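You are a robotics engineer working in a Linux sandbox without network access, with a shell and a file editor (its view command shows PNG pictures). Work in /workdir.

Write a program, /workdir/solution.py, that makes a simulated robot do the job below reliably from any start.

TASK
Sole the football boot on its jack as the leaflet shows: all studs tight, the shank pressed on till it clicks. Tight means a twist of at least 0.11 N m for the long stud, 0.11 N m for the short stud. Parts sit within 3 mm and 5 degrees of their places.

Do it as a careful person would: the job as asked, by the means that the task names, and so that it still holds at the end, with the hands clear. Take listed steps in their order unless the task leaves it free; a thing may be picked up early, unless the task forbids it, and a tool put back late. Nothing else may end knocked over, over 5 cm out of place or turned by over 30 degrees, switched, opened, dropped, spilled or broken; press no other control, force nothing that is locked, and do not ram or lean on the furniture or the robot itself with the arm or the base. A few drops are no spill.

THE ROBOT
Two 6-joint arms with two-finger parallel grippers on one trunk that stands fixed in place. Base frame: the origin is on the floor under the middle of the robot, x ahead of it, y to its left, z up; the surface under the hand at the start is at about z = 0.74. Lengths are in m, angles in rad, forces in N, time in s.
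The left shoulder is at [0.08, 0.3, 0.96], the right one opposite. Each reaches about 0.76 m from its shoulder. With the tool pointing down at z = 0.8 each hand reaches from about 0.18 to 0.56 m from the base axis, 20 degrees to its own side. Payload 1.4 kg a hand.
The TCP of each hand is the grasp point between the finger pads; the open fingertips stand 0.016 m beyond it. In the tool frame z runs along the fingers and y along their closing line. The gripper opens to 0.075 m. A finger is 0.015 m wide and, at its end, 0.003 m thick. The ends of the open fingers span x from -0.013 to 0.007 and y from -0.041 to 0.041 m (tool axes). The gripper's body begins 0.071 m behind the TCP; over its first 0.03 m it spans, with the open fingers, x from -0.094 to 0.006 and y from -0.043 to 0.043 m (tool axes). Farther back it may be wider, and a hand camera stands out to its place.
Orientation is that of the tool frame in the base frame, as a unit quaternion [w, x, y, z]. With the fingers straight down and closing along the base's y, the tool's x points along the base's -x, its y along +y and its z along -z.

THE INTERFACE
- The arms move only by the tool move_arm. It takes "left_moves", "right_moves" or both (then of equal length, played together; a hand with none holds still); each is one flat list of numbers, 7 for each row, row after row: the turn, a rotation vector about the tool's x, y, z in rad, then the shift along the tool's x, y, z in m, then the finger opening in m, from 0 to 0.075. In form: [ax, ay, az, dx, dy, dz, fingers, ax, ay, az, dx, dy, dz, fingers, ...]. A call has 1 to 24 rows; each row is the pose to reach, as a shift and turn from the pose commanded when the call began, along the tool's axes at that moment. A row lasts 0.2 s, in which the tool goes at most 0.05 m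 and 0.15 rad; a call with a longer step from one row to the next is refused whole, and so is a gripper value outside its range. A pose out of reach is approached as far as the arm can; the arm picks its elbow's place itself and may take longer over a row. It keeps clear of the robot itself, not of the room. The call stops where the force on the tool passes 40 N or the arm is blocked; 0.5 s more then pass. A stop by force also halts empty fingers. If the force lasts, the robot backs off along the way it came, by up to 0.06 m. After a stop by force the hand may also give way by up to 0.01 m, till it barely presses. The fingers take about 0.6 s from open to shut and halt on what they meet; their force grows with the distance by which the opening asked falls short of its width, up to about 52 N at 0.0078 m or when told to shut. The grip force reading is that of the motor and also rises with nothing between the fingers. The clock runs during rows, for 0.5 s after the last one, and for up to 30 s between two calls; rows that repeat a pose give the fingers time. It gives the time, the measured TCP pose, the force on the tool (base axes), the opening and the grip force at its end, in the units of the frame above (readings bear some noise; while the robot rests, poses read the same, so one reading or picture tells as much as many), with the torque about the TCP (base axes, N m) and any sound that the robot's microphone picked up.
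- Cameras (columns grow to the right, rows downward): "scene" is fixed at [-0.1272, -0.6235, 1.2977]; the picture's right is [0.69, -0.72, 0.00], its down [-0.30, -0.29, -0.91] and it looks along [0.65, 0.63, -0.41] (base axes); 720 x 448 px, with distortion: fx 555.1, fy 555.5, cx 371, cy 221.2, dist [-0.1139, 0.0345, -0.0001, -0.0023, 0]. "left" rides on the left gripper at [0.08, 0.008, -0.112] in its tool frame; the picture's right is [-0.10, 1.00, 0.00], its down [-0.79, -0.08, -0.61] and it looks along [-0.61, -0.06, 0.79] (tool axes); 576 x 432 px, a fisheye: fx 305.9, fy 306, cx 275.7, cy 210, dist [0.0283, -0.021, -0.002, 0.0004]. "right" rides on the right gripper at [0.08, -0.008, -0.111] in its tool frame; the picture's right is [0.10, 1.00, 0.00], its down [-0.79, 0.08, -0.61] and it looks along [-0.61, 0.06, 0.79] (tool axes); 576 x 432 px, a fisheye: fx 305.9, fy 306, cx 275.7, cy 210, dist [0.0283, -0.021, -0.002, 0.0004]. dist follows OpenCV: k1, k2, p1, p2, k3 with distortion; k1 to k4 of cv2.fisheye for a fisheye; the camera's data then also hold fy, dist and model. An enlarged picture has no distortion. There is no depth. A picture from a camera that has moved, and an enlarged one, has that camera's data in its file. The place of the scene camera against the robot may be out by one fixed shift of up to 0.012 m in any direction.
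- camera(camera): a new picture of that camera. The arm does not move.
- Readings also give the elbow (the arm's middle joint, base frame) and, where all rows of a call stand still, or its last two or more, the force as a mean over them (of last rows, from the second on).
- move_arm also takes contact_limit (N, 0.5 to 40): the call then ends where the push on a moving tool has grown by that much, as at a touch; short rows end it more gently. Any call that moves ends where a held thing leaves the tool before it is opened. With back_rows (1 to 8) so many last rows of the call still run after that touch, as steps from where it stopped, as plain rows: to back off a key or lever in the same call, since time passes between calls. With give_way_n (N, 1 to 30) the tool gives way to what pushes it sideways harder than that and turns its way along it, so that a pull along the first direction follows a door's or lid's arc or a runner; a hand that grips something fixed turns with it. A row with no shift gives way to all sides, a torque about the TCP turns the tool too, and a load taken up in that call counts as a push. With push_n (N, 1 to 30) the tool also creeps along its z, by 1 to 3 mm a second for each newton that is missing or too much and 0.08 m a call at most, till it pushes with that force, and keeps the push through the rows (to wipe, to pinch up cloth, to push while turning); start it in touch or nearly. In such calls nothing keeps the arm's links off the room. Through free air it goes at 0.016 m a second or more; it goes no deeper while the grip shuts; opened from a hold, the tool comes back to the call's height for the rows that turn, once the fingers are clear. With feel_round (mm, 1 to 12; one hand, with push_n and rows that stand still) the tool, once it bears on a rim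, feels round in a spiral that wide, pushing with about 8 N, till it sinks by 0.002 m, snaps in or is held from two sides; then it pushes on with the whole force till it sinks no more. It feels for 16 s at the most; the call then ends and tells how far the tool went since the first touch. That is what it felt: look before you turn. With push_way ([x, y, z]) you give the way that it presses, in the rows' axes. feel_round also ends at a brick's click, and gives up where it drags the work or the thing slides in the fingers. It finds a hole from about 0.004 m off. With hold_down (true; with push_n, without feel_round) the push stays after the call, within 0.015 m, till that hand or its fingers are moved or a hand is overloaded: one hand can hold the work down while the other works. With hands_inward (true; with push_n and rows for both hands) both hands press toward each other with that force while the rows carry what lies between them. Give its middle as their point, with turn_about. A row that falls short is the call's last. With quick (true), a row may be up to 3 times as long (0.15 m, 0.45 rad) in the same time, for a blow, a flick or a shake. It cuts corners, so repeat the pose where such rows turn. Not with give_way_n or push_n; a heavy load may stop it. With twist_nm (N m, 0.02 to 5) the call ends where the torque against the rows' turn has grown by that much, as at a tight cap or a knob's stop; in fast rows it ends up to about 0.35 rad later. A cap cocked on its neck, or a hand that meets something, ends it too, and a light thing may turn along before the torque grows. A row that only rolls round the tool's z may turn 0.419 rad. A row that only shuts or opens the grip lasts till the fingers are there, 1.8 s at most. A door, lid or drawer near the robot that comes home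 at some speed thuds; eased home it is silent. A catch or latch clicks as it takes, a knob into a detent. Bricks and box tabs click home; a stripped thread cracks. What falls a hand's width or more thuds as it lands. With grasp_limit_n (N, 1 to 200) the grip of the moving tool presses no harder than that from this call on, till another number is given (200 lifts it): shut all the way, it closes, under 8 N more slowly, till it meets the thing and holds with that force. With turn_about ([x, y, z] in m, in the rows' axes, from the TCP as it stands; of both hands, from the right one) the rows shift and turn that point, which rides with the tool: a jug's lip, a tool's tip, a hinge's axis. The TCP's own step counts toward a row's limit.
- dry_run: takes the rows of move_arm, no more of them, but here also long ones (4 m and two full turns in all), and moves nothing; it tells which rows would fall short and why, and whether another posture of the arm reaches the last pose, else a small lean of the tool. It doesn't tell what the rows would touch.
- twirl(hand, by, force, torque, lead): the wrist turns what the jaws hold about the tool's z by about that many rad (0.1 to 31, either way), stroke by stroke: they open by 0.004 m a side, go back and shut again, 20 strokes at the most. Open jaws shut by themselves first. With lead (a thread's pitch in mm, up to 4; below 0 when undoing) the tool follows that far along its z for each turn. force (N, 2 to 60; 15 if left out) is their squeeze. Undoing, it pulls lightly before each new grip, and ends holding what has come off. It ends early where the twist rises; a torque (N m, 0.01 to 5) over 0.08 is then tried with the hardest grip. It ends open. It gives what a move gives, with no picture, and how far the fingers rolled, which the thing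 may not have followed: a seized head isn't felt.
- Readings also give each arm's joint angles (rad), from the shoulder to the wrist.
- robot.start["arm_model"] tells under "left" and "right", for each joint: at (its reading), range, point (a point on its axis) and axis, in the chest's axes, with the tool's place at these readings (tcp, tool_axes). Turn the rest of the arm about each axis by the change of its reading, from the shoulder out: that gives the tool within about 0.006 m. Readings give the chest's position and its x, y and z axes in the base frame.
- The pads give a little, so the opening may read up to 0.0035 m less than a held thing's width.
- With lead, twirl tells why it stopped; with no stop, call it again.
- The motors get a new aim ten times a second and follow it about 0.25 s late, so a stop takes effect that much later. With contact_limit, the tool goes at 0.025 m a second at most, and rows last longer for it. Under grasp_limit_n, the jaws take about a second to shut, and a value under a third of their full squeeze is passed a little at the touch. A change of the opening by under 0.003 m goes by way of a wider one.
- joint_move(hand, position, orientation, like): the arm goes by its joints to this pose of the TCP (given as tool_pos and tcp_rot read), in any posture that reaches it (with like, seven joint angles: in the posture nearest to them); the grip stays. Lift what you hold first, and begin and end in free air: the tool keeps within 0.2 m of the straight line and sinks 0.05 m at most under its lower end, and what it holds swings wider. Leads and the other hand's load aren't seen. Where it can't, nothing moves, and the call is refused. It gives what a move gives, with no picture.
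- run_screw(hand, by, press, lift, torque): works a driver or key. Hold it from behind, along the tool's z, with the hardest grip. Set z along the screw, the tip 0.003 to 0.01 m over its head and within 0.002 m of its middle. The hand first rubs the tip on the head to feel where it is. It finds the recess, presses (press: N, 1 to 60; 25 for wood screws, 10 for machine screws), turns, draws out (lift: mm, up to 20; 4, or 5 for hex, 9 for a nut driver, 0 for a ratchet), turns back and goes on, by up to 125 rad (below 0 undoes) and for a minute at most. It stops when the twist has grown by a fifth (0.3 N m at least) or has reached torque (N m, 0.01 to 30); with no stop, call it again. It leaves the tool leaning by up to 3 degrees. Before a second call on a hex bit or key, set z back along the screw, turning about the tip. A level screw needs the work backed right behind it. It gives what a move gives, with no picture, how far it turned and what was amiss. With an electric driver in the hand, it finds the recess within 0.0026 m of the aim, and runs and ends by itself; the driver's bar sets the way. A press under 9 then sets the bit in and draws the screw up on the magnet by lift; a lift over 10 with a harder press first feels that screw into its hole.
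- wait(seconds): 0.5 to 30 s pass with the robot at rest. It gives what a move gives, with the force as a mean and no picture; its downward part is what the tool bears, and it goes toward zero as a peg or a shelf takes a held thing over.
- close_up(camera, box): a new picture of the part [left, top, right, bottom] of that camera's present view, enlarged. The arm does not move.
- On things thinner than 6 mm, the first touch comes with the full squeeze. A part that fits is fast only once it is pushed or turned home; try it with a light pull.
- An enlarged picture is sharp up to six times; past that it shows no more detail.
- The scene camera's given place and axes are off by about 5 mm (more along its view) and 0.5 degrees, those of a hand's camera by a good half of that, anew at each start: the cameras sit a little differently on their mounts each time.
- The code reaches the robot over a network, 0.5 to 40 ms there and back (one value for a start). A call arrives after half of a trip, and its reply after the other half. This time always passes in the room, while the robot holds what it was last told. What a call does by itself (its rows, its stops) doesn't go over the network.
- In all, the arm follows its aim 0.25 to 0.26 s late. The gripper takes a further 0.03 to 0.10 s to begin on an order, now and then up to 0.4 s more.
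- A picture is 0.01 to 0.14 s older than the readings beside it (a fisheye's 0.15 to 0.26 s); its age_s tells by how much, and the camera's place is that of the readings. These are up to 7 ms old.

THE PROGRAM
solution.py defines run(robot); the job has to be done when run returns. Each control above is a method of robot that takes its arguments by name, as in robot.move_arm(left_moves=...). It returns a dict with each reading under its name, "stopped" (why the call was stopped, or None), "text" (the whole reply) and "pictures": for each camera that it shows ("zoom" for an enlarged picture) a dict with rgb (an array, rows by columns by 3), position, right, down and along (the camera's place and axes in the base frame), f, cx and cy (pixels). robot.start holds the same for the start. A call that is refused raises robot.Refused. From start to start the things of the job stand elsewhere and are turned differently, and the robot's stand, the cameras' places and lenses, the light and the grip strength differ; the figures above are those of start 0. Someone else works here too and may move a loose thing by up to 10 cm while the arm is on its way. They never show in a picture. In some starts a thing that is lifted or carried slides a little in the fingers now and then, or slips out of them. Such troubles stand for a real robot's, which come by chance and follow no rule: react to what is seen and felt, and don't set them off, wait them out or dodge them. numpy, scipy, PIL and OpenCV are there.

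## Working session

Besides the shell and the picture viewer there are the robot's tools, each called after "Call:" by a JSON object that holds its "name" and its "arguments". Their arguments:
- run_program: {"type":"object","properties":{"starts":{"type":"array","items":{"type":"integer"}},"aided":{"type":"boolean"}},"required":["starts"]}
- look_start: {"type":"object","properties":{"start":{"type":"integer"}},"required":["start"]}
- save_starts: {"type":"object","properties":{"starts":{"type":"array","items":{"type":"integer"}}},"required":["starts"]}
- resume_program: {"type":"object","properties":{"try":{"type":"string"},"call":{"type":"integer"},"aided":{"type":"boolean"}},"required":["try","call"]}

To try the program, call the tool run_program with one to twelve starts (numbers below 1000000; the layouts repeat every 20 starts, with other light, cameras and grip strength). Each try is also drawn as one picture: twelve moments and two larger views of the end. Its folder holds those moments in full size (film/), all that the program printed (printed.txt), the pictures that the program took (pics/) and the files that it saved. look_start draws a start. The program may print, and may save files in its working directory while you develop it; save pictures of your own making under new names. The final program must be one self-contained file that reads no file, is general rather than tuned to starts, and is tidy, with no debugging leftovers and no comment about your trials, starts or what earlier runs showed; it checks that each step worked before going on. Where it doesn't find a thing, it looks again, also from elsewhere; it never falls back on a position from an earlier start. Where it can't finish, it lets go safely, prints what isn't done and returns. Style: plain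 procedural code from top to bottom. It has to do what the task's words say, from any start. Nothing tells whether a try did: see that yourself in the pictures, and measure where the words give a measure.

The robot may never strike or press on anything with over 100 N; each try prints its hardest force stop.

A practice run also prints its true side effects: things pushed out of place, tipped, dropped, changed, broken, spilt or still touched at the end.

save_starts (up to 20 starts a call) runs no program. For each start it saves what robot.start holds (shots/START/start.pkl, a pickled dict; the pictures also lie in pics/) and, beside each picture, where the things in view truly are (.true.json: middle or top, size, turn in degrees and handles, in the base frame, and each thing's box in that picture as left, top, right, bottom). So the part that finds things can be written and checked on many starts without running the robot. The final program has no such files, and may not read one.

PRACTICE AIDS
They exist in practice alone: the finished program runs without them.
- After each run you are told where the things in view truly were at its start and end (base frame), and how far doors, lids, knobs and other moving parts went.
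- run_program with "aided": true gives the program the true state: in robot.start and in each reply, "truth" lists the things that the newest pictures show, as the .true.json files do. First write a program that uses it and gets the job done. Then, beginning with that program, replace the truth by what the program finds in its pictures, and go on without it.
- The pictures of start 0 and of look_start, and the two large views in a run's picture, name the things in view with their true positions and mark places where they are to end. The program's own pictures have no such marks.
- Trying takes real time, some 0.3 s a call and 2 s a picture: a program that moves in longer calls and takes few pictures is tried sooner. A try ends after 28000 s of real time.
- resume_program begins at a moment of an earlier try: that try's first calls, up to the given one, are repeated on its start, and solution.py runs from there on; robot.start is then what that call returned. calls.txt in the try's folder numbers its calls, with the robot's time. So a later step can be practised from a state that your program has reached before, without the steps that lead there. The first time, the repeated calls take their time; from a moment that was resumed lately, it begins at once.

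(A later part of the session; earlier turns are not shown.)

```bash
cd /workdir; cat src/i_plate.py src/j_stud.py
```

```text
# ---------------------------------------------------------------- step 2: the plate

PLATE_GRIP = corner_at((-0.033, 0.008, -0.004), 4.6, 40)


def see_boot(hand, point):
    """Finds the bare boot; the hand stays where it looked from."""
    for turn, elevation, distance in ((0, 32, 0.28), (-15, 38, 0.28), (15, 30, 0.32), (0, 45, 0.3), (0, 28, 0.38)):
        travel(hand, viewing(point, -43 * SIDE[hand] + turn, elevation, distance), OPEN)
        W = find_sockets(look(hand), point[2])
        if W is not None:
            W, share = track(zoom(hand, W[:3, 3], 0.13), W, socket_outline, 3)
            if share > 0.5:
                S["boot"][hand] = W
                return
    raise Failed("the boot is not found")


def take_plate(point):
    """The left hand picks the plate up by its waist."""
    for attempt in range(4):
        W = search("left", lambda picture: find_plate(picture, point[2]), point)
        if W is None:
            raise Failed("the plate is not found")
        point = W[:3, 3]
        renew = lambda W: follow("left", W, plate_outline, plate_rim)
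        G = take("left", W, renew, PLATE_GRIP, OPEN, (0.05, 0.064), (0.002, 0.0012))
        if G is not None:
            return G
    raise Failed("the plate cannot be gripped")


def plate_on_boot(W):
    """The plate's pose, expected near W, as the right camera sees it."""
    picture = zoom("right", S["boot"]["right"][:3, 3], 0.15)
    W, share = track(picture, W, plate_outline, rough=plate_rim)
    print(" plate on boot", fmt(inv(S["boot"]["right"]) @ W), round(share, 2))  # DEV
    return W if share > 0.6 else None


def seated(W):
    D = inv(S["boot"]["right"]) @ W
    return np.abs(apply(D, SOCKETS) - SOCKETS).max(0) @ [0.25, 0.25, 1] < 0.0022


def lay_plate(G):
    """The left hand lays the held plate over the sockets, guided by the right camera. True once it lies home."""
    boot = S["boot"]["right"]
    link = [boot @ inv(S["boot"]["left"])]      # from the left hand's readings to the right hand's

    def over_boot(height):
        W = plate_on_boot(link[-1] @ tool("left") @ G)
        if W is None:
            return None
        link.append(W @ inv(tool("left") @ G))
        return inv(link[-1]) @ boot @ shift(z=height) @ inv(G)

    over = corrected("left", S["boot"]["left"] @ shift(z=0.04) @ inv(G))
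    if not (lift("left", over[2, 3] + 0.01 - S["aim"]["left"][2, 3], 0.03) and go("left", over, step=0.025, rest=3)):
        return False
    for attempt in range(4):
        if steer("left", lambda: over_boot(0.009), (0.0009, 0.002)) is None:
            return False
        lift("left", -0.013, 0.003, rest=2)
        if over_boot(0) is not None and seated(link[-1] @ tool("left") @ G):
            break
    fingers("left", OPEN)
    lift("left", 0.04, rest=1)
    W = plate_on_boot(boot)
    return W is not None and seated(W)


def fit_plate():
    point = np.array([0.53, 0.38, TABLE + 0.019])
    for attempt in range(4):
        try:
            G = take_plate(point)
            checkpoint("plateheld")  # DEV
            if lay_plate(G):
                return
        except Slipped as reason:
            print(reason)
            point = np.r_[tool("left")[:2, 3], TABLE + 0.013]
    raise Failed("the plate does not lie on the sockets")


# ---------------------------------------------------------------- steps 3 and 4: the studs

STUD_WIDTHS = (0.0135, 0.0185)
WIDE, LOOSE, GENTLE, FIRM = 0.038, 0.032, 0.014, 0.0105     # finger openings asked for
THREAD = 1950                # degrees from the socket's mouth to the seat
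SPARE = 3                    # the socket that both hands reach


def see_sole(hand):
    """Renews the plate's pose on the boot, as this hand's readings have it."""
    for attempt in range(2):
        picture = look(hand)
        W, share = track(picture, S["boot"][hand], sole_outline, rough=plate_rim)
        if share < 0.65:
            print("  sole share", hand, share)  # DEV
            W = find_plate(picture, S["boot"][hand][2, 3])
        if W is not None:
            S["boot"][hand] = W
            return W
    raise Failed(f"the {hand} camera does not find the boot")


def socket(hand, k):
    return upright(S["boot"][hand], SOCKETS[k])


def see_socket(hand, k):
    see_sole(hand)
    return socket(hand, k)


def facing_socket(hand, k):
    return bearing(hand, socket(hand, k)[:3, 3])


def stud_grip(yaw, lean=40):
    return corner_at((0.0005, 0, 0.0028), yaw, lean)


def survey_holder(hand):
    """Finds the holder and renews the list of the studs on it."""
    def find(picture):
        H = find_holder(picture, TABLE + HOLDER_THICK)
        studs = None if H is None else studs_on(picture, H)
        return None if studs is None else (H, studs)

    found = search(hand, find, S["holder"][:3, 3])
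    if found is None:
        raise Failed("the stud holder is not found")
    S["holder"], S["stock"] = found
    print(" stock", [(c, np.round(X[:2], 3).tolist()) for c, X in S["stock"]])  # DEV


def best_stud(hand, colour):
    """Place, heading and lean for the easiest grip on a stud of this colour, or None if none is in reach."""
    best = (0, None)
    for (kind, X), lean, turn in product(S["stock"], (40, 45), (0, -15, 15, -30, 30)):
        if kind == colour:
            yaw = bearing(hand, X) + turn
            score = min(ease_at(hand, shift(*X) @ stud_grip(yaw, lean)), 0.7) * (1 - abs(turn) / 300) * (1 if lean == 40 else 0.5)
            best = max(best, (score, (X, yaw, lean)), key=lambda b: b[0])
    return best[1]


def take_stud(hand, colour):
    """Picks a stud from the holder. Returns its pose in the tool's axes, or None if none is in this hand's reach."""
    for attempt in range(4):
        survey_holder(hand)
        choice = best_stud(hand, colour)
        if choice is None:
            return None
        X, yaw, lean = choice
        place = apply(inv(S["holder"]), X)
        grip = inv(S["holder"]) @ upright(S["holder"], place) @ stud_grip(yaw, lean)
        G = take(hand, S["holder"], lambda H: follow(hand, H, holder_outline), grip, WIDE, STUD_WIDTHS, (0.002, 0.0015))
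        if G is not None:
            S["stock"] = [stud for stud in S["stock"] if stud[1] is not X]
            return centred(G @ shift(*place))
    raise Failed(f"a {colour} stud cannot be gripped")


def centred(G):
    """A held stud's frame, midway between the fingers and headed like the hand."""
    ahead = unit(np.cross([0, 1.0, 0], G[:3, 2]))
    R = np.c_[ahead, np.cross(G[:3, 2], ahead), G[:3, 2]]
    return frame(R, G[:3, 3] * [1, 0, 1])


def close_look(hand, k):
    """Enlarged picture of a socket, with its camera's pose in the frame of the socket's bore."""
    picture = zoom(hand, socket(hand, k)[:3, 3] + 0.004 * UP, 0.04)
    W, share = track(picture, S["boot"][hand], sole_outline, 8, NEAR)
    if share > 0.6:
        S["boot"][hand] = W
    else:
        print("  close share", hand, share)  # DEV
        see_sole(hand)
    return seen_from(socket(hand, k) @ S["bore"], picture)


def see_bore(hand, k):
    """Measures how the bore lies in the plate's hole, and returns the picture."""
    S["bore"] = np.eye(4)
    picture = close_look(hand, k)
    bore, share, _ = fit([picture], np.eye(4), bore_outline, (4, 3, 2, 1.5), (0.001, 0.001, 1e-5, 1e-5, 1e-5, 1e-5))
    print("  bore", hand, fmt(bore), round(share, 2))  # DEV
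    if share > 0.6:
        S["bore"] = bore
    return seen_from(S["bore"], picture)


def in_mouth(place):
    return place is not None and np.linalg.norm(place[:2]) < 0.0013 and place[2] < 0.0018


def set_in(hand, k, G, yaw):
    """Presses the held stud's spigot into a socket while the other hand's camera watches from the side.

    Returns the stud's pose in the hand, and the socket's frame as the hand's commands have it.
    """
    watcher = OTHER[hand]
    travel(hand, socket(hand, k) @ shift(z=0.035) @ spin(yaw) @ inv(G))
    travel(watcher, viewing(socket(watcher, k)[:3, 3], 75 if watcher == "right" else -50, 18, 0.28), OPEN)
    see_sole(watcher)
    for attempt in range(5):
        back = steer(hand, lambda: see_socket(hand, k) @ shift(z=SPIGOT + 0.006) @ spin(yaw) @ inv(G), (0.002, 0.002))
        if back is None:
            continue
        tip = apply(see_bore(hand, k)["tool"] @ G, -SPIGOT * UP)
        come_down(hand, shift(*socket(hand, k)[:3, :3] @ -tip) @ S["aim"][hand], back)
        centre = S["aim"][hand] @ G @ spin(-yaw) @ shift(z=-SPIGOT)
        lift(hand, -0.012, 0.0025, rest=2)
        pictures = [close_look(hand, k), close_look(watcher, k)]
        X, place = pictures[0]["tool"] @ G, spigot_place(pictures)
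        print("  stud", ypr(X), "place", None if place is None else np.round(place * 1000, 1), width(hand))  # DEV
        if in_mouth(place) or k == SPARE and X[2, 3] < 0.002 and (place is None or place[2] < 0):
            park(watcher)
            return G, centre
        if place is not None:
            X[:3, 3] = place + 0.0047 * UP
            G = centred(inv(pictures[0]["tool"]) @ X)
        lift(hand, 0.025, rest=2)
    raise Failed("a stud does not go into its socket")


def swing(A, B, start, stop, grip, step, height=0.0):
    """Tool poses that turn about a stud from one heading to another, while its frame drifts from A to B."""
    parts = np.linspace(0, 1, int(np.ceil(abs(stop - start) / step)) + 1)[1:]
    return [nudge(A, gap(A, B) * f) @ shift(z=height * min(1, 3 * f, 4 * (1 - f))) @ spin(start + (stop - start) * f) @ grip
            for f in parts]


def swing_range(hand, k):
    """Highest and lowest heading at which the hand can turn a stud in this socket."""
    middle = facing_socket(hand, k)
    reached = [half for half in range(28, 56, 3)
               if min(room(hand, socket(hand, k) @ stud_grip(middle + side * half)) for side in (-1, 1)) > 0.35]
    half = max(reached, default=25)
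    return middle + half, middle - half


def start_stud(hand, k, G, low):
    """Sets the held stud in and gives it its first turn. Returns the socket's frame as the hand's commands have it."""
    yaw = facing_socket(hand, k) + 25
    for attempt in range(3):
        G, centre = set_in(hand, k, G, yaw)
        checkpoint(f"in{k}")  # DEV
        pressed = S["aim"][hand] @ G @ spin(-yaw)
        turn = swing(pressed, pressed, yaw, low, inv(G), 7)
        play(hand, turn + turn[-1:])
        if in_mouth(spigot_place([close_look(hand, k)])):
            lift(hand, 0.006, 0.003)
            fingers(hand, WIDE)
            return centre
        lift(hand, 0.025, rest=2)
    raise Failed("a stud does not take its thread")


def screw_home(hand, k, centre, high, low):
    """Turns a started stud stroke by stroke, from the high heading to the low, until the fingers slip on it."""
    ends = {high: centre, low: centre}

    def way(start, stop, step, height=0.0):
        return [ends[start] @ stud_grip(start)] + swing(ends[start], ends[stop], start, stop, stud_grip(0), step, height)

    def line_up(start, stop):
        """Swings the open fingers to one end, and corrects that end by a picture."""
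        poses = way(start, stop, 18, 0.004)
        play(hand, [S["aim"][hand]] + line(S["aim"][hand], poses[0]) + poses[1:] + poses[-1:] * 3, WIDE, quick=True)
        miss = gap(tool(hand), see_socket(hand, k) @ stud_grip(stop))
        print("   end", round(stop), np.round(miss * 1000, 1))  # DEV
        ends[stop] = nudge(ends[stop], 0.8 * miss)
        return np.linalg.norm(miss[:3]) < 0.0035

    line_up(low, high)
    line_up(high, low)
    twists, tight, lined_up = [], 0, False
    for stroke in range(int(2 * THREAD / (high - low))):
        if lined_up:
            way_back = [S["aim"][hand]] + way(low, high, 22, 0.004)[1:] + [ends[high] @ stud_grip(high)]
        elif line_up(low, high):
            way_back = []
        else:
            line_up(high, low)
            continue
        turn = way(high, low, 12)
        squeeze = GENTLE if len(twists) < 3 else FIRM
        done = play(hand, way_back + turn, [LOOSE] * len(way_back) + [squeeze] * len(turn), quick=True)
        done = done and STUD_WIDTHS[0] < width(hand) < STUD_WIDTHS[1]
        if done:
            twist = S["read"][hand + "_ft_torque"][2]
            tight = tight + 1 if len(twists) > 5 and twist > np.median(twists) + 0.13 else 0
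            twists.append(twist)
        lined_up = done and len(twists) % 6 > 0
        if tight == 2:
            break
    print(" twists", twists, "turned", round(len(twists) * (high - low)), "range", round(high), round(low))  # DEV
    fingers(hand, LOOSE)
    play(hand, swing(ends[low], ends[low], low, (high + low) / 2, stud_grip(0), 7))
    lift(hand, 0.045, 0.015)
    if tight < 2:
        raise Failed("a stud does not get tight")
    if len(twists) * (high - low) < 0.8 * THREAD:
        raise Failed("a stud jams before it is home")


def relay_stud(colour):
    """The right hand stands a stud in the spare socket, and the left hand picks it up from there."""
    park("left")
    G = take_stud("right", colour)
    if G is None:
        raise Failed(f"no {colour} stud is in reach")
    set_in("right", SPARE, G, facing_socket("right", SPARE))
    lift("right", 0.004, 0.004)
    fingers("right", WIDE)
    park("right", rise=0.05)
    grip = stud_grip(facing_socket("left", SPARE))
    for attempt in range(3):
        G = take("left", socket("left", SPARE), lambda K: see_socket("left", SPARE), grip, WIDE, STUD_WIDTHS, (0.002, 0.0015))
        if G is not None:
            return centred(G @ S["bore"])
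    raise Failed(f"a {colour} stud cannot be handed on")


def fit_stud(hand, k, colour):
    park(OTHER[hand])
    G = take_stud(hand, colour) if hand == "right" or best_stud(hand, colour) else None
    if G is None and hand == "left":
        G = relay_stud(colour)
    if G is None:
        raise Failed(f"no {colour} stud is in reach")
    high, low = swing_range(hand, k)
    centre = start_stud(hand, k, G, low)
    S["empty"].remove(k)
    screw_home(hand, k, centre, high, low)
    checkpoint(f"home{k}")  # DEV
```

```bash
cd /workdir; cat src/k_shank.py src/m_run.py src/z_dev.py dev/e19.py dev/L.py dev/ed.py
```

```text
# ---------------------------------------------------------------- step 5: the shank
# It lies within the right hand's reach and the pegs within the left's, so it changes hands on the table.

SHANK_LEVEL = TABLE + SHANK_THICK
ON_PEGS = shift(*PEGS.mean(0) + SHANK_THICK * UP)
PEG_HEIGHT = 0.0073
BY_ENDS, BY_SIDES = (0.064, 0.073), (0.017, 0.04)       # finger openings that hold it


def shank_grip(turn, lean):
    return spin(turn) @ corner_at((-0.003, 0, 0.002 - SHANK_THICK), 0, lean)


def best_shank_grip(hand, W):
    """Score, heading in the shank's frame, slant to that heading and lean of the easiest grip.

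    The left hand takes it by its ends; a slanting grip by the sides turns it straight.
    """
    if hand == "left":
        grips = product((90, -90), [0], (30, 35))
    else:
        grips = [*product((0, 180), range(-40, 41, 10), (35, 42, 48)), *product((90, -90), [0], (35, 42, 48))]
    return max((min(ease_at(hand, W @ shank_grip(turn + slant, lean)), 0.4) * (1 - abs(slant) / 80 - abs(turn % 180) / 300 - lean / 300),
                turn, slant, lean) for turn, slant, lean in grips)


def take_shank(hand, point):
    """Picks the shank from the table. Returns its pose in the tool's axes, or None if it is out of this hand's reach."""
    for attempt in range(4):
        W = search(hand, lambda picture: find_shank(picture, SHANK_LEVEL), point)
        if W is None:
            raise Failed("the shank is not found")
        point = S["shank"] = W[:3, 3]
        score, turn, slant, lean = best_shank_grip(hand, W)
        print(" shank", ypr(W), "grip", round(score, 2), turn, slant, lean)  # DEV
        if score < 0:
            return None
        widths = BY_ENDS if turn % 180 else BY_SIDES
        renew = lambda W: follow(hand, W, shank_outline, shank_rim, slack=LEVEL)
        if take(hand, W, renew, shank_grip(turn + slant, lean), OPEN, widths, (0.0012 if turn % 180 else 0.002, 0.0012)) is not None:
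            return inv(shank_grip(turn % 180, lean))
    raise Failed("the shank cannot be gripped")


def pass_shank(G):
    """The right hand lays the held shank on a free spot where the left hand can take it."""
    def score(W):
        free = np.linalg.norm(np.maximum(np.abs(apply(inv(S["holder"]), W[:3, 3])[:2]) - [0.075, 0.05], 0))
        return min(ease_at("right", W @ inv(G)), best_shank_grip("left", W)[0] * 2, 5 * (free - 0.06))

    spots = [shift(0.38, y, SHANK_LEVEL) @ spin(yaw - heading(inv(G)) + 180) for y in (0.12, 0.18, 0.06) for yaw in range(0, 76, 15)]
    W = max(spots, key=score)
    print(" spot", ypr(W), score(W))  # DEV
    travel("right", shift(z=0.04) @ W @ inv(G), rise=0.03)
    go("right", corrected("right", shift(z=-0.012) @ W @ inv(G)), step=0.006, rest=2)
    fingers("right", min(width("right") + 0.025, OPEN))
    park("right", rise=0.05)
    S["shank"] = W[:3, 3]


def shank_on_plate(G):
    """The held shank's pose against its place on the pegs, and in the tool's axes."""
    picture = zoom("left", (tool("left") @ G)[:3, 3], 0.085)
    W, share = track(picture, S["boot"]["left"], sole_outline, 12, NEAR, rough=plate_rim)
    X, share2 = track(picture, picture["tool"] @ G, shank_outline, 8, (0.004, 0.004, 0.004, 0.05, 0.03, 0.05), rough=shank_rim)
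    print("  shank", ypr(inv(W @ ON_PEGS) @ X), round(share, 2), round(share2, 2), "in hand", fmt(inv(G) @ inv(picture["tool"]) @ X))  # DEV
    S["boot"]["left"] = W
    return inv(W @ ON_PEGS) @ X, inv(picture["tool"]) @ X


def over_pegs(G):
    travel("left", S["boot"]["left"] @ ON_PEGS @ shift(z=0.04) @ inv(G), rise=0.03)
    held = [G]

    def hover():
        held.append(shank_on_plate(held[-1])[1])
        return S["boot"]["left"] @ ON_PEGS @ shift(z=PEG_HEIGHT + 0.003) @ inv(held[-1])

    see_sole("left")
    back = steer("left", hover, (0.0008, 0.0015), above=0.004)
    return held[-1], back


def get_shank():
    park("left")
    G = take_shank("right", S["shank"])
    checkpoint("shankR")  # DEV
    pass_shank(G)
    G = take_shank("left", S["shank"])
    checkpoint("shankL")  # DEV
    G, back = over_pegs(G)
    S["G"], S["back"] = G, back  # DEV
    checkpoint("pegs")  # DEV
    return G


# ---------------------------------------------------------------- the job

def prepare():
    pause()
    for hand in HANDS:
        calibrate(hand)
    for hand in HANDS:
        lift(hand, 0.08, 0.03)
    for hand in HANDS:
        see_boot(hand, np.array([0.54, 0.09, 0.905]))
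    S["holder"] = shift(0.44, -0.15, TABLE + HOLDER_THICK)
    S["shank"] = np.array([0.57, -0.15, SHANK_LEVEL])


import pickle, time
np.set_printoptions(suppress=True, linewidth=220)
LOG=[]; T0=time.time(); NCALL=[0]
def extra(r):
    return [l for l in r['text'].split('\n') if not l.startswith(('time_s','left_','right_','chest','left joints','right joints'))]
VERB=[2]
def lag(hand):
    return np.linalg.solve(forward(hand, joints(hand))[1], gap(tool(hand), S['aim'][hand]))
def trace(h,options=None):
    if not VERB[0] and not extra(S['read']): return
    r=S['read']; e=gap(S['aim'][h],tool(h))
    print(h[0],'t=%.1f'%r['time_s'],'err',np.round(e[:3]*1000,1),'lag',np.round(lag(h)*1000).astype(int),'F',r[h+'_contact_force'],'T',r[h+'_ft_torque'],'w',r[h+'_gripper_width'],r[h+'_finger_force'],*extra(r))
def keep(p):
    LOG.append(dict({k:v for k,v in p.items() if k!='layers'},name=S.get('tag',''),read={k:v for k,v in S['read'].items() if k not in('pictures','text')},aim=dict(S['aim'])))
def dump():
    pickle.dump(dict(LOG=LOG,S={k:v for k,v in S.items() if k not in ('robot','read')}),open('log.pkl','wb'))
    print('real time',round(time.time()-T0))
def fmt(T):
    return str(np.round(T[:3,3]*1000,1))+' '+str(np.round(np.degrees(rotvec(T[:3,:3])),2))
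def ypr(T):
    return '%s yaw %.1f tilt %s'%(np.round(T[:3,3]*1000,1),heading(T),np.round(np.degrees(T[:2,2]),1))
class Counting:
    def __init__(s,r,n=0): s.r=r; s.start=r.start; s.Refused=r.Refused; NCALL[0]=n
    def __getattr__(s,k):
        f=getattr(s.r,k)
        def g(**a):
            NCALL[0]+=1
            return f(**a)
        return g
def checkpoint(name):
    d={k:v for k,v in S.items() if k not in ('robot','read')}
    d['read']={k:v for k,v in S['read'].items() if k!='pictures'}; d['ncall']=NCALL[0]
    pickle.dump(d,open('cp_%s.pkl'%name,'wb')); print('== checkpoint',name,'call',NCALL[0],'t',S['read']['time_s'],'real',round(time.time()-T0))
def restore(robot,run,name):
    import glob
    S.update(pickle.load(open(glob.glob('/workdir/runs/%s*/cp_%s.pkl'%(run,name))[0],'rb'))); S['robot']=Counting(robot,S['ncall'])
def truth(name):
    return [t for t in S['read'].get('truth',[]) if t['name']==name]


import os, traceback
def press_test(G):
    VERB[0]=1; h='left'
    S['tag']='press'
    A=tool(h)
    for k in range(4):
        lift(h,-.004,.002,rest=2); D,G=shank_on_plate(G)
    checkpoint('touch')
    A=tool(h)
    for k in range(9):
        e=gap(tool(h),A); e[2]=-.01
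        go(h,nudge(S['aim'][h],e),step=.004,rest=2); txt=S['read']['text']
        D,G=shank_on_plate(G)
        if 'click' in txt: print(txt); break
    go(h,tool(h),rest=2)
    fingers(h,OPEN); lift(h,.03); D,G=shank_on_plate(inv(tool(h))@S['boot'][h]@ON_PEGS)
def run(robot):
    robot=Counting(robot); begin(robot); VERB[0]=0
    zero=abs(robot.start['left_tool_pos'][0]-.3973)+abs(robot.start['right_tool_pos'][0]-.3931)<2e-4
    print(os.getcwd(),zero)
    try:
        prepare(); checkpoint('seen')
        fit_plate(); checkpoint('plateon')
        park('left'); survey_holder('right')
        if not zero:
            for hand,k,colour in (('left',0,'red'),('left',1,'red'),('left',2,'silver'),('right',3,'silver'),('right',4,'silver'),('right',5,'silver')):
                print('#### stud',k); fit_stud(hand,k,colour)
        press_test(get_shank())
        for h in HANDS: park(h,.04)
    except Exception:
        print(traceback.format_exc())
    dump()
import sys,glob; sys.path.insert(0,'/workdir/dev')
exec(''.join(open(f).read() for f in sorted(glob.glob('/workdir/src/[a-z]_*.py'))))
from mont import mont
def load(run):
    d=pickle.load(open(glob.glob(f'/workdir/runs/{run}*/log.pkl')[0],'rb')); S.update(d['S']); return d['LOG']
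def dev(p):
    r,g,b=cv2.split(p['rgb'].astype(np.float32)); q=develop({k:v for k,v in p.items()},'scene'); p=dict(p,layers=q['layers'])
    if 'read' in p: S['read']=p['read']
    return p
def overlay(p,O=None,k=2,mask=None,pts=None,crop=None):
    im=p['rgb'][:,:,::-1].copy()
    if mask is not None: im[mask>0]=(im[mask>0]*.7+np.array([60,0,0])).astype(np.uint8)
    o=np.zeros(2)
    if crop is not None:
        c,hw=crop; hw=np.broadcast_to(hw,2); o=np.clip(np.round(c-hw),0,np.array(im.shape[1::-1])-2*hw).astype(int); im=im[o[1]:o[1]+2*hw[1],o[0]:o[0]+2*hw[0]]
    im=cv2.resize(im,None,fx=k,fy=k,interpolation=cv2.INTER_CUBIC)
    if O is not None:
        for q in pixels(p,O[:,:3]): cv2.circle(im,tuple(((q-o+.5)*k-.5).round().astype(int).clip(-9999,9999)),1,(255,255,0),-1)
    if pts is not None:
        for q in pts: cv2.circle(im,tuple(((q-o+.5)*k-.5).round().astype(int).clip(-9999,9999)),2,(255,0,255),-1)
    return im
def offline(s=0):
    class R0: start=pickle.load(open(f'/workdir/shots/{s}/start.pkl','rb'))
    begin(R0); return R0.start
def edit(p,*pairs):
    p='/workdir/src/'+p; s=open(p).read()
    for a,b in pairs:
        assert s.count(a)==1,(p,a,s.count(a))
        s=s.replace(a,b)
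    open(p,'w').write(s)
```

```bash
cd /workdir; for s in 2 3 4; do echo "=========== $s"; grep -n -i -E "click|heard|sound|stop|thud|Slipped|slipped|twists|checkpoint" runs/027_start$s/printed.txt | cut -c1-420; done
```

```text
=========== 2
4:== checkpoint seen call 11 t 9.7 real 22
10:== checkpoint plateheld call 22 t 23.8 real 45
21:== checkpoint plateon call 36 t 42.6 real 79
44:== checkpoint in0 call 80 t 106.9 real 178
53: twists [0.06, 0.04, 0.02, 0.05, 0.1, 0.07, 0.07, 0.07, -0.02, 0.07, 0.08, 0.05, 0.04, 0.09, 0.07, 0.05, 0.05, 0.05, 0.19, 0.67] turned 2200 range 41 -69
54:== checkpoint home0 call 120 t 232.7 real 407
80:== checkpoint in1 call 176 t 310.5 real 526
89: twists [0.1, 0.03, 0.07, 0.04, 0.08, 0.03, 0.06, 0.06, 0.08, 0.06, 0.06, 0.06, 0.1, 0.07, 0.07, 0.05, 0.07, 0.05, 0.17, 0.58, 0.57] turned 2310 range 41 -69
90:== checkpoint home1 call 217 t 443.4 real 780
106:== checkpoint in2 call 246 t 484.0 real 871
114:l t=605.9 err [ 6.8 -6.1  5.1] lag [-125   39  -67  110 -594 -679] F [5.2, -2.8, 0.3] T [-0.03, 0.08, -0.08] w 0.0104 0.0 stopped in row 15 (left hand): the held thing left the tool; the commanded pose is now the measured one
116: twists [0.05, 0.03, 0.09, 0.06, 0.01, 0.08, 0.08, 0.09, 0.05, 0.07, 0.04, 0.06, 0.04, 0.1, 0.08, 0.07, 0.08, 0.1, 0.08, 0.09, 0.07, 0.33, 0.43] turned 2254 range 23 -75
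117:== checkpoint home2 call 291 t 617.1 real 1085
132:== checkpoint in3 call 319 t 654.5 real 1151
141:r t=779.4 err [-4.3  5.3 11.7] lag [-10  38 -32  25   8  13] F [2.9, 2.6, 1.3] T [0.01, 0.05, -0.02] w 0.0103 0.3 stopped in row 15 (right hand): the held thing left the tool; the commanded pose is now the measured one
145: twists [0.1, 0.06, 0.08, 0.07, 0.07, 0.06, 0.1, 0.1, 0.04, 0.1, 0.07, 0.07, 0.08, 0.08, 0.04, 0.06, 0.02, 0.07, 0.06, 0.09, 0.09, 0.08, 0.11, 0.06, 0.22, 0.42] turned 2236 range 81 -5
146:== checkpoint home3 call 373 t 794.1 real 1387
160:== checkpoint in4 call 398 t 827.5 real 1446
169: twists [0.09, 0.06, 0.03, 0.1, 0.06, 0.09, 0.09, 0.14, 0.08, 0.08, 0.05, 0.09, 0.07, 0.06, 0.07, 0.06, 0.08, 0.07, 0.09, 0.13, 0.04, 0.12, 0.09, 0.11, 0.1, 0.13, 0.04, 0.05, 0.28, 0.42] turned 2220 range 67 -7
170:== checkpoint home4 call 449 t 967.2 real 1711
184:== checkpoint in5 call 474 t 999.8 real 1792
192: twists [0.07, 0.09, 0.06, 0.07, 0.05, 0.09, 0.07, 0.06, 0.05, 0.11, 0.07, 0.06, 0.06, 0.09, 0.06, 0.1, 0.11, 0.06, 0.11, 0.31, 0.41] turned 2310 range 88 -22
193:== checkpoint home5 call 514 t 1125.5 real 2055
200:== checkpoint shankR call 525 t 1140.7 real 2083
208:l t=1171.2 err [ 3.9 -2.  15. ] lag [-10  42  13 -42 -26  -6] F [-0.5, 0.1, 1.7] T [0.07, 0.01, 0.01] w 0.0749 0.1 stops so far: 1, the hardest at 40 N stopped in row 8 (left hand): the force on the tool passed its limit at 40 N (the readings are from after the stop); the commanded pose is now the measured one
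209:l t=1172.4 err [-1.3  1.5 -3.5] lag [ 2 -8 -4  5  1  1] F [0.0, -0.4, -1.2] T [-0.01, -0.06, 0.03] w 0.075 0.0 stops so far: 1, the hardest at 40 N
210:l t=1174.7 err [-0.9  0.6 -4.6] lag [ 3 -8 -9 11  4 -5] F [0.2, -0.6, -0.3] T [0.03, -0.05, 0.02] w 0.075 0.0 stops so far: 1, the hardest at 40 N
213:l t=1177.5 err [ 1.3 -1.2  3.3] lag [  4   7   8 -10  11   2] F [0.5, -0.5, 0.4] T [-0.02, 0.02, -0.02] w 0.075 0.0 stops so far: 1, the hardest at 40 N
215:l t=1180.1 err [ 0.8 -0.2  1.3] lag [ 5  3  3 -5 11  5] F [0.1, 0.4, 0.2] T [-0.03, 0.02, -0.05] w 0.075 0.2 stops so far: 1, the hardest at 40 N
217:l t=1182.9 err [ 1.4 -0.5  2.3] lag [  5   5   7 -11  10   3] F [0.4, 0.5, 2.9] T [0.1, 0.03, -0.02] w 0.075 0.1 stops so far: 1, the hardest at 40 N
219:l t=1184.7 err [ 1.9 -0.4  2.3] lag [ 3  4  7 -9  3 -1] F [-0.7, 0.4, 1.8] T [-0.01, 0.04, -0.02] w 0.0688 56.8 stops so far: 1, the hardest at 40 N
221:l t=1186.3 err [-1.5  2.1 -4.5] lag [  5 -10  -6   8   5   1] F [-1.3, 1.1, -1.3] T [-0.04, -0.03, 0.02] w 0.0688 56.7 stops so far: 1, the hardest at 40 N
222:== checkpoint shankL call 552 t 1186.3 real 2150
223:l t=1189.5 err [-1.5 -0.9 -0. ] lag [  0  13 -24  17  10   4] F [-2.8, 1.4, -1.4] T [-0.02, -0.03, 0.0] w 0.0688 56.4 stops so far: 1, the hardest at 40 N
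226:l t=1192.2 err [ 0.1  3.  -5.4] lag [ 6 -9 -4  0  1  0] F [2.9, -1.3, 0.7] T [0.03, 0.02, -0.03] w 0.0688 57.0 stops so far: 1, the hardest at 40 N
229:l t=1195.1 err [ 0.   2.2 -5.3] lag [  4 -11   1  -4   1  -1] F [2.9, -0.4, 0.7] T [0.01, 0.01, 0.03] w 0.0688 57.1 stops so far: 1, the hardest at 40 N
232:l t=1197.9 err [ 0.7  2.2 -4.8] lag [  5 -16  12 -11   2   2] F [2.7, -1.6, -0.5] T [0.01, 0.05, -0.03] w 0.0688 56.6 stops so far: 1, the hardest at 40 N
235:l t=1200.7 err [ 0.5  2.7 -5.7] lag [  5 -11   0  -1   0   1] F [2.3, -1.4, -0.6] T [0.03, 0.02, -0.01] w 0.0688 56.5 stops so far: 1, the hardest at 40 N
238:== checkpoint pegs call 563 t 1200.7 real 2178
239:l t=1202.3 err [ 0.3  2.1 -4.5] lag [  4 -11   4  -5   2   0] F [1.1, -0.6, 0.1] T [0.03, 0.02, -0.01] w 0.0688 56.9 stops so far: 1, the hardest at 40 N
241:l t=1203.9 err [ 1.2  1.9 -2.2] lag [  4 -11  12  -9   0   0] F [2.6, -0.2, 1.1] T [0.05, 0.09, 0.01] w 0.0688 56.4 stops so far: 1, the hardest at 40 N
243:l t=1205.5 err [1.7 1.8 1.8] lag [ 4 -2  9 -5 -3 -1] F [1.9, -1.2, 3.1] T [0.1, 0.04, -0.01] w 0.0688 56.9 stops so far: 1, the hardest at 40 N
245:l t=1207.2 err [2.  1.8 5.5] lag [ 4  4 11 -6 -3  0] F [1.1, -0.4, 2.9] T [0.09, 0.04, 0.0] w 0.0688 57.6 stops so far: 1, the hardest at 40 N
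247:== checkpoint touch call 571 t 1207.2 real 2196
248:l t=1208.8 err [ 3.4  1.4 14.3] lag [  3  17  20 -11  -6   0] F [0.8, -0.2, 3.3] T [0.01, 0.06, -0.04] w 0.0688 57.0 stops so far: 1, the hardest at 40 N
250:l t=1210.4 err [ 5.4  1.2 17.7] lag [ 3 22 21 -4 -8  3] F [-0.5, 0.7, 3.9] T [0.19, 0.24, 0.0] w 0.0688 56.5 heard: snap stops so far: 1, the hardest at 40 N
252:l t=1212.1 err [ 7.3  0.9 27.1] lag [  3  33  35 -13 -11   7] F [-1.0, 0.4, 7.0] T [0.23, 0.25, 0.02] w 0.0688 56.8 stops so far: 1, the hardest at 40 N
254:l t=1213.7 err [ 9.3  1.2 36.5] lag [  2  52  32  -5 -18  13] F [-1.2, -0.7, 11.2] T [0.33, 0.35, 0.03] w 0.0688 57.5 stops so far: 1, the hardest at 40 N
256:l t=1215.3 err [11.3  1.6 45.4] lag [  3  65  40  -7 -22  16] F [-5.2, 1.7, 11.3] T [0.12, 0.23, -0.05] w 0.0688 57.2 stops so far: 1, the hardest at 40 N
258:l t=1217.0 err [13.4  1.3 55. ] lag [  2  74  57 -18 -28  20] F [-3.8, 0.9, 15.6] T [0.13, 0.18, -0.01] w 0.0688 57.1 stops so far: 1, the hardest at 40 N
260:l t=1218.6 err [16.4  1.9 64. ] lag [  4  79  79 -30 -30  24] F [-4.6, 0.8, 19.0] T [0.21, 0.21, 0.04] w 0.0688 57.0 stops so far: 1, the hardest at 40 N
262:l t=1220.2 err [18.9  1.4 73.3] lag [  3  88  96 -39 -34  28] F [-6.6, 3.1, 19.3] T [0.35, 0.28, -0.03] w 0.0688 57.1 stops so far: 1, the hardest at 40 N
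264:l t=1221.9 err [21.6  1.1 82.8] lag [  3  99 108 -43 -40  31] F [-6.9, 2.4, 22.9] T [0.35, 0.34, 0.03] w 0.0688 56.8 stops so far: 1, the hardest at 40 N
266:l t=1223.5 err [0.4 1.7 5.5] lag [  1   7   8 -11  -6   1] F [0.2, -0.7, 2.2] T [0.1, -0.02, 0.03] w 0.0688 57.0 stops so far: 1, the hardest at 40 N
267:l t=1224.6 err [1.7 1.2 5.6] lag [ 2 10  1  3 -5  2] F [1.1, -0.6, 2.4] T [0.1, 0.02, 0.03] w 0.075 0.0 stops so far: 1, the hardest at 40 N
268:l t=1226.0 err [-0.1  1.1 -1.3] lag [  1   7 -19  16  -1   2] F [-4.5, 1.3, -2.3] T [0.02, -0.06, 0.0] w 0.075 0.2 stops so far: 1, the hardest at 40 N
270:l t=1229.6 err [ 3.1  0.7 -1.2] lag [  1 -13   7   5  -1  -5] F [1.0, 0.3, -0.2] T [0.05, -0.01, 0.01] w 0.075 0.1 stops so far: 1, the hardest at 40 N
271:r t=1231.8 err [ 2.  -0.8  2.2] lag [ 0 -3 10 -1 -5 -7] F [1.3, -0.2, 2.0] T [-0.02, 0.03, 0.0] w 0.0751 0.1 stops so far: 1, the hardest at 40 N
=========== 3
6:== checkpoint seen call 15 t 14.1 real 32
12:== checkpoint plateheld call 26 t 28.4 real 54
25:== checkpoint plateon call 42 t 50.7 real 96
40:== checkpoint in0 call 69 t 93.0 real 164
49: twists [0.11, 0.07, 0.07, 0.08, 0.04, 0.08, 0.06, 0.09, 0.07, 0.11, 0.06, 0.05, 0.05, 0.08, 0.06, 0.08, 0.07, 0.08, 0.18, 0.43, 0.35] turned 2310 range 42 -68
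50:== checkpoint home0 call 110 t 225.6 real 373
65:== checkpoint in1 call 137 t 264.1 real 435
73: twists [0.09, 0.04, 0.11, 0.05, 0.05, 0.1, 0.06, 0.06, 0.04, 0.05, 0.08, 0.04, 0.05, 0.1, 0.07, 0.07, 0.03, 0.03, 0.13, 0.42, 0.51] turned 2310 range 41 -69
74:== checkpoint home1 call 177 t 393.8 real 633
89:== checkpoint in2 call 204 t 430.8 real 721
97: twists [0.06, 0.07, 0.1, 0.08, 0.07, 0.05, 0.1, 0.11, 0.09, 0.09, 0.08, 0.07, 0.07, 0.08, 0.08, 0.08, 0.08, 0.06, 0.11, 0.1, 0.06, 0.07, 0.26, 0.46] turned 2208 range 20 -72
98:== checkpoint home2 call 247 t 572.0 real 978
112:== checkpoint in3 call 273 t 607.4 real 1036
121: twists [0.08, 0.05, 0.04, 0.05, 0.08, 0.01, 0.04, 0.02, 0.09, 0.08, 0.1, 0.08, 0.09, 0.08, 0.06, 0.06, 0.09, 0.12, 0.07, 0.01, 0.03, 0.09, 0.07, 0.05, 0.09, 0.06, 0.63, 0.27] turned 2240 range 78 -2
122:== checkpoint home3 call 322 t 742.4 real 1266
136:== checkpoint in4 call 347 t 775.5 real 1325
145: twists [0.09, 0.06, 0.07, 0.08, 0.08, 0.06, 0.05, 0.06, 0.11, 0.05, 0.1, 0.1, 0.09, 0.03, 0.08, 0.05, 0.09, 0.1, 0.06, 0.03, 0.05, 0.06, 0.05, 0.07, 0.09, 0.04, 0.11, 0.05, 0.34, 0.32] turned 2220 range 68 -6
146:== checkpoint home4 call 398 t 915.4 real 1556
161:== checkpoint in5 call 425 t 951.0 real 1632
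171:r t=1071.1 err [8.7 1.4 6. ] lag [ 124   68 -129  201  554  662] F [1.9, 2.7, 1.0] T [-0.02, 0.01, -0.02] w 0.0103 0.0 stopped in row 16 (right hand): the held thing left the tool; the commanded pose is now the measured one
173: twists [0.09, 0.08, 0.03, 0.05, 0.05, 0.06, 0.06, 0.07, 0.1, 0.08, 0.07, 0.06, 0.03, 0.11, 0.07, 0.1, 0.07, 0.08, 0.14, 0.42, 0.52] turned 2310 range 88 -22
174:== checkpoint home5 call 468 t 1082.5 real 1915
181:== checkpoint shankR call 481 t 1101.3 real 1947
190:== checkpoint shankL call 498 t 1133.0 real 2000
197:== checkpoint pegs call 505 t 1142.5 real 2027
206:== checkpoint touch call 513 t 1149.1 real 2050
207:l t=1150.8 err [ 3.4 -1.5 11.6] lag [ -1   2  36 -22  -4  -2] F [3.7, -2.2, 3.3] T [0.26, 0.25, 0.05] w 0.0684 58.1 heard: snap
=========== 4
4:== checkpoint seen call 11 t 9.7 real 21
10:== checkpoint plateheld call 22 t 23.6 real 44
21:== checkpoint plateon call 36 t 42.3 real 77
38:== checkpoint in0 call 67 t 90.6 real 156
48: twists [0.05, 0.11, 0.06, 0.08, 0.07, 0.06, 0.07, 0.05, 0.06, 0.05, 0.04, 0.02, 0.08, 0.08, 0.04, 0.08, 0.12, 0.05, 0.13, 0.34, 0.52] turned 2310 range 41 -69
49:== checkpoint home0 call 111 t 213.6 real 380
76:== checkpoint in1 call 169 t 293.6 real 502
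84:l t=401.9 err [  5.  -12.2   7. ] lag [ -63  105 -176  287 -195 -388] F [-1.0, 0.5, 0.2] T [-0.05, -0.03, -0.04] w 0.0134 0.9 stopped in row 18 (left hand): the held thing left the tool; the commanded pose is now the measured one
86:l t=407.6 err [ 7.7 -7.6  8.2] lag [-195   30  -37   90 -750 -829] F [-4.9, 0.5, -1.0] T [-0.01, -0.06, -0.06] w 0.0132 0.0 stopped in row 8 (left hand): the held thing left the tool; the commanded pose is now the measured one
88:l t=414.7 err [  5.2 -10.4   8.3] lag [ -94  118 -191  303 -334 -502] F [-1.3, 0.4, 0.4] T [0.03, 0.06, -0.04] w 0.0116 5.2 stopped in row 11 (left hand): the held thing left the tool; the commanded pose is now the measured one
90:l t=420.7 err [ 8.3 -9.3  7.9] lag [-187   47  -71  143 -708 -785] F [6.1, -0.8, 0.7] T [-0.02, 0.03, -0.05] w 0.0133 0.2 stopped in row 9 (left hand): the held thing left the tool; the commanded pose is now the measured one
92:l t=427.7 err [  3.5 -10.6   8.5] lag [ -94  121 -191  294 -336 -521] F [3.1, -0.3, 0.9] T [0.02, 0.08, -0.04] w 0.0108 0.6 stopped in row 11 (left hand): the held thing left the tool; the commanded pose is now the measured one
94:l t=433.6 err [ 2.6 -8.8  2.8] lag [-195   29  -43   74 -737 -848] F [3.7, -1.3, 1.1] T [-0.01, 0.05, -0.07] w 0.0154 25.1 stopped in row 8 (left hand): the held thing left the tool; the commanded pose is now the measured one
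96:l t=440.6 err [ 6.1 -9.9  8.2] lag [-127  108 -176  281 -472 -616] F [-0.5, 0.3, 0.0] T [0.0, 0.02, -0.07] w 0.0116 4.8 stopped in row 10 (left hand): the held thing left the tool; the commanded pose is now the measured one
100:l t=457.6 err [  2.2 -11.3   6.7] lag [-101  120 -196  297 -363 -552] F [-1.1, -0.5, 0.9] T [-0.02, 0.06, -0.03] w 0.0136 0.1 stopped in row 17 (left hand): the held thing left the tool; the commanded pose is now the measured one
102:l t=463.5 err [ 4.6 -7.8  8.8] lag [ -241   -51   113  -133  -927 -1015] F [-3.6, 0.7, -1.7] T [0.0, -0.04, -0.06] w 0.0126 4.9 stopped in row 7 (left hand): the held thing left the tool; the commanded pose is now the measured one
106:l t=476.3 err [  4.7 -11.    8. ] lag [-221   -4   33  -21 -827 -931] F [-3.0, 0.8, -0.7] T [-0.02, -0.05, -0.04] w 0.0137 0.1 stopped in row 8 (left hand): the held thing left the tool; the commanded pose is now the measured one
108: twists [0.07, 0.06, 0.09, 0.04, 0.05, 0.06, 0.06, 0.08, 0.08, 0.03, 0.06, 0.07, 0.1, 0.05, 0.08, 0.05, 0.06, 0.06, 0.14, 0.61, 0.51] turned 2310 range 40 -70
109:== checkpoint home1 call 247 t 488.2 real 856
125:== checkpoint in2 call 276 t 528.8 real 934
133:l t=640.8 err [ 1.9 -9.8  4. ] lag [-123   83 -154  198 -545 -648] F [5.1, -2.2, 0.2] T [0.06, 0.04, -0.05] w 0.0102 0.4 stopped in row 16 (left hand): the held thing left the tool; the commanded pose is now the measured one
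135:l t=646.5 err [ 2.  -6.8  6. ] lag [ -188  -112   238  -260  -873 -1010] F [-2.2, 1.7, 0.4] T [0.03, 0.02, -0.07] w 0.0132 0.1 stopped in row 7 (left hand): the held thing left the tool; the commanded pose is now the measured one
137:l t=653.4 err [-3.6 -5.9 -0.7] lag [-109   99 -186  203 -483 -592] F [-0.5, 1.3, -0.2] T [0.02, 0.05, -0.27] w 0.0161 29.5 stopped in row 9 (left hand): the held thing left the tool; the commanded pose is now the measured one
139:l t=659.2 err [ 1.2 -7.4  4.4] lag [-141   51  -85  108 -640 -734] F [-6.0, 2.7, -2.2] T [-0.03, -0.04, -0.05] w 0.0132 0.7 stopped in row 8 (left hand): the held thing left the tool; the commanded pose is now the measured one
143:l t=671.1 err [  0.9 -10.3   6.1] lag [-139   70 -121  156 -607 -693] F [3.2, -2.0, 0.3] T [0.01, 0.03, -0.07] w 0.0091 0.3 stopped in row 8 (left hand): the held thing left the tool; the commanded pose is now the measured one
145: twists [0.05, 0.09, 0.04, 0.05, 0.06, 0.1, 0.09, 0.1, 0.02, 0.07, 0.03, 0.1, 0.07, 0.04, 0.08, 0.1, 0.08, 0.11, 0.1, 0.09, 0.23, 0.37] turned 2288 range 26 -78
146:== checkpoint home2 call 336 t 682.5 real 1183
160:== checkpoint in3 call 362 t 717.8 real 1249
169:r t=852.8 err [5.3 4.6 9.9] lag [  50  101 -173  207  261  360] F [-1.6, -1.7, 1.3] T [-0.01, 0.0, -0.01] w 0.0113 4.1 stopped in row 15 (right hand): the held thing left the tool; the commanded pose is now the measured one
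173: twists [0.07, 0.09, 0.09, 0.09, 0.09, 0.02, 0.06, 0.09, 0.1, 0.08, 0.07, 0.1, 0.09, 0.11, 0.07, 0.06, 0.09, 0.05, 0.11, 0.11, 0.1, 0.09, 0.09, 0.08, 0.37, 0.36] turned 2236 range 81 -5
174:== checkpoint home3 call 416 t 868.8 real 1498
188:== checkpoint in4 call 441 t 902.6 real 1556
197:r t=1049.8 err [ 6.8 -0.4  7.8] lag [ 17  44 -67  85  52  80] F [6.5, 4.9, 2.1] T [-0.05, 0.04, -0.05] w 0.0141 0.6 stopped in row 14 (right hand): the held thing left the tool; the commanded pose is now the measured one
201:r t=1061.4 err [-6.   1.8 11. ] lag [ -4  32 -14  -9  22  21] F [6.8, 5.3, 2.3] T [-0.06, 0.01, -0.07] w 0.0118 4.3 stopped in row 8 (right hand): the held thing left the tool; the commanded pose is now the measured one
203: twists [0.08, 0.1, 0.06, 0.09, 0.11, 0.1, 0.06, 0.09, 0.08, 0.05, 0.06, 0.11, 0.05, 0.1, 0.07, 0.08, 0.09, 0.08, 0.08, 0.05, 0.05, 0.08, 0.06, 0.06, 0.08, 0.07, 0.1, 0.05, 0.3, 0.26] turned 2220 range 67 -7
204:== checkpoint home4 call 502 t 1071.3 real 1899
218:== checkpoint in5 call 527 t 1104.5 real 1971
228:r t=1236.1 err [8.6 0.2 7.5] lag [  41  122 -213  266  168  310] F [2.4, 4.1, 1.4] T [-0.03, 0.03, -0.07] w 0.013 0.1 stopped in row 18 (right hand): the held thing left the tool; the commanded pose is now the measured one
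230:r t=1243.4 err [ 6.5 -3.   7.5] lag [  70  143 -248  300  296  451] F [6.0, 4.4, 1.0] T [-0.06, 0.06, -0.07] w 0.0095 1.8 stopped in row 11 (right hand): the held thing left the tool; the commanded pose is now the measured one
232:r t=1250.0 err [ 6.4 -1.   5.5] lag [ 126   92 -164  215  558  666] F [-1.5, -0.9, -0.4] T [-0.01, -0.01, -0.07] w 0.0131 0.0 stopped in row 9 (right hand): the held thing left the tool; the commanded pose is now the measured one
234:r t=1257.0 err [ 7.  -1.7  6.8] lag [  34  118 -205  243  129  264] F [-0.7, -0.6, -1.1] T [-0.02, -0.02, -0.01] w 0.0132 0.0 stopped in row 11 (right hand): the held thing left the tool; the commanded pose is now the measured one
236:r t=1263.0 err [ 6.6 -1.4  7. ] lag [  68  141 -249  305  295  448] F [5.2, 3.8, 1.5] T [-0.02, 0.03, -0.08] w 0.0105 0.2 stopped in row 11 (right hand): the held thing left the tool; the commanded pose is now the measured one
238:r t=1269.5 err [ 4.9 -0.3  5.8] lag [ 112  112 -198  250  508  625] F [3.5, 1.9, 0.5] T [-0.04, 0.03, -0.04] w 0.0132 0.1 stopped in row 10 (right hand): the held thing left the tool; the commanded pose is now the measured one
240:r t=1277.0 err [ 6.1 -1.5  7.9] lag [  38  123 -208  244  151  286] F [3.6, 2.8, 2.0] T [-0.07, 0.02, -0.09] w 0.0139 0.1 stopped in row 11 (right hand): the held thing left the tool; the commanded pose is now the measured one
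242:r t=1283.1 err [8.  0.4 4.6] lag [ 138   78 -149  211  605  687] F [5.7, 3.9, 2.2] T [-0.04, 0.03, -0.06] w 0.0134 0.2 stopped in row 9 (right hand): the held thing left the tool; the commanded pose is now the measured one
244: twists [0.09, 0.1, 0.07, 0.09, 0.09, 0.1, 0.09, 0.04, 0.07, 0.04, 0.1, 0.07, 0.07, 0.09, -0.03, 0.05, 0.04, 0.04, 0.12, 0.2, 0.36, 0.3] turned 2420 range 88 -22
245:== checkpoint home5 call 596 t 1300.3 real 2374
252:== checkpoint shankR call 609 t 1318.8 real 2404
261:== checkpoint shankL call 626 t 1351.1 real 2449
274:== checkpoint pegs call 639 t 1369.0 real 2483
283:== checkpoint touch call 647 t 1375.6 real 2501
284:l t=1377.2 err [ 0.9 -2.8 15.2] lag [ -9  14  30 -25 -14   7] F [3.0, -0.7, 3.6] T [0.19, 0.23, 0.05] w 0.0688 51.0 heard: snap
```

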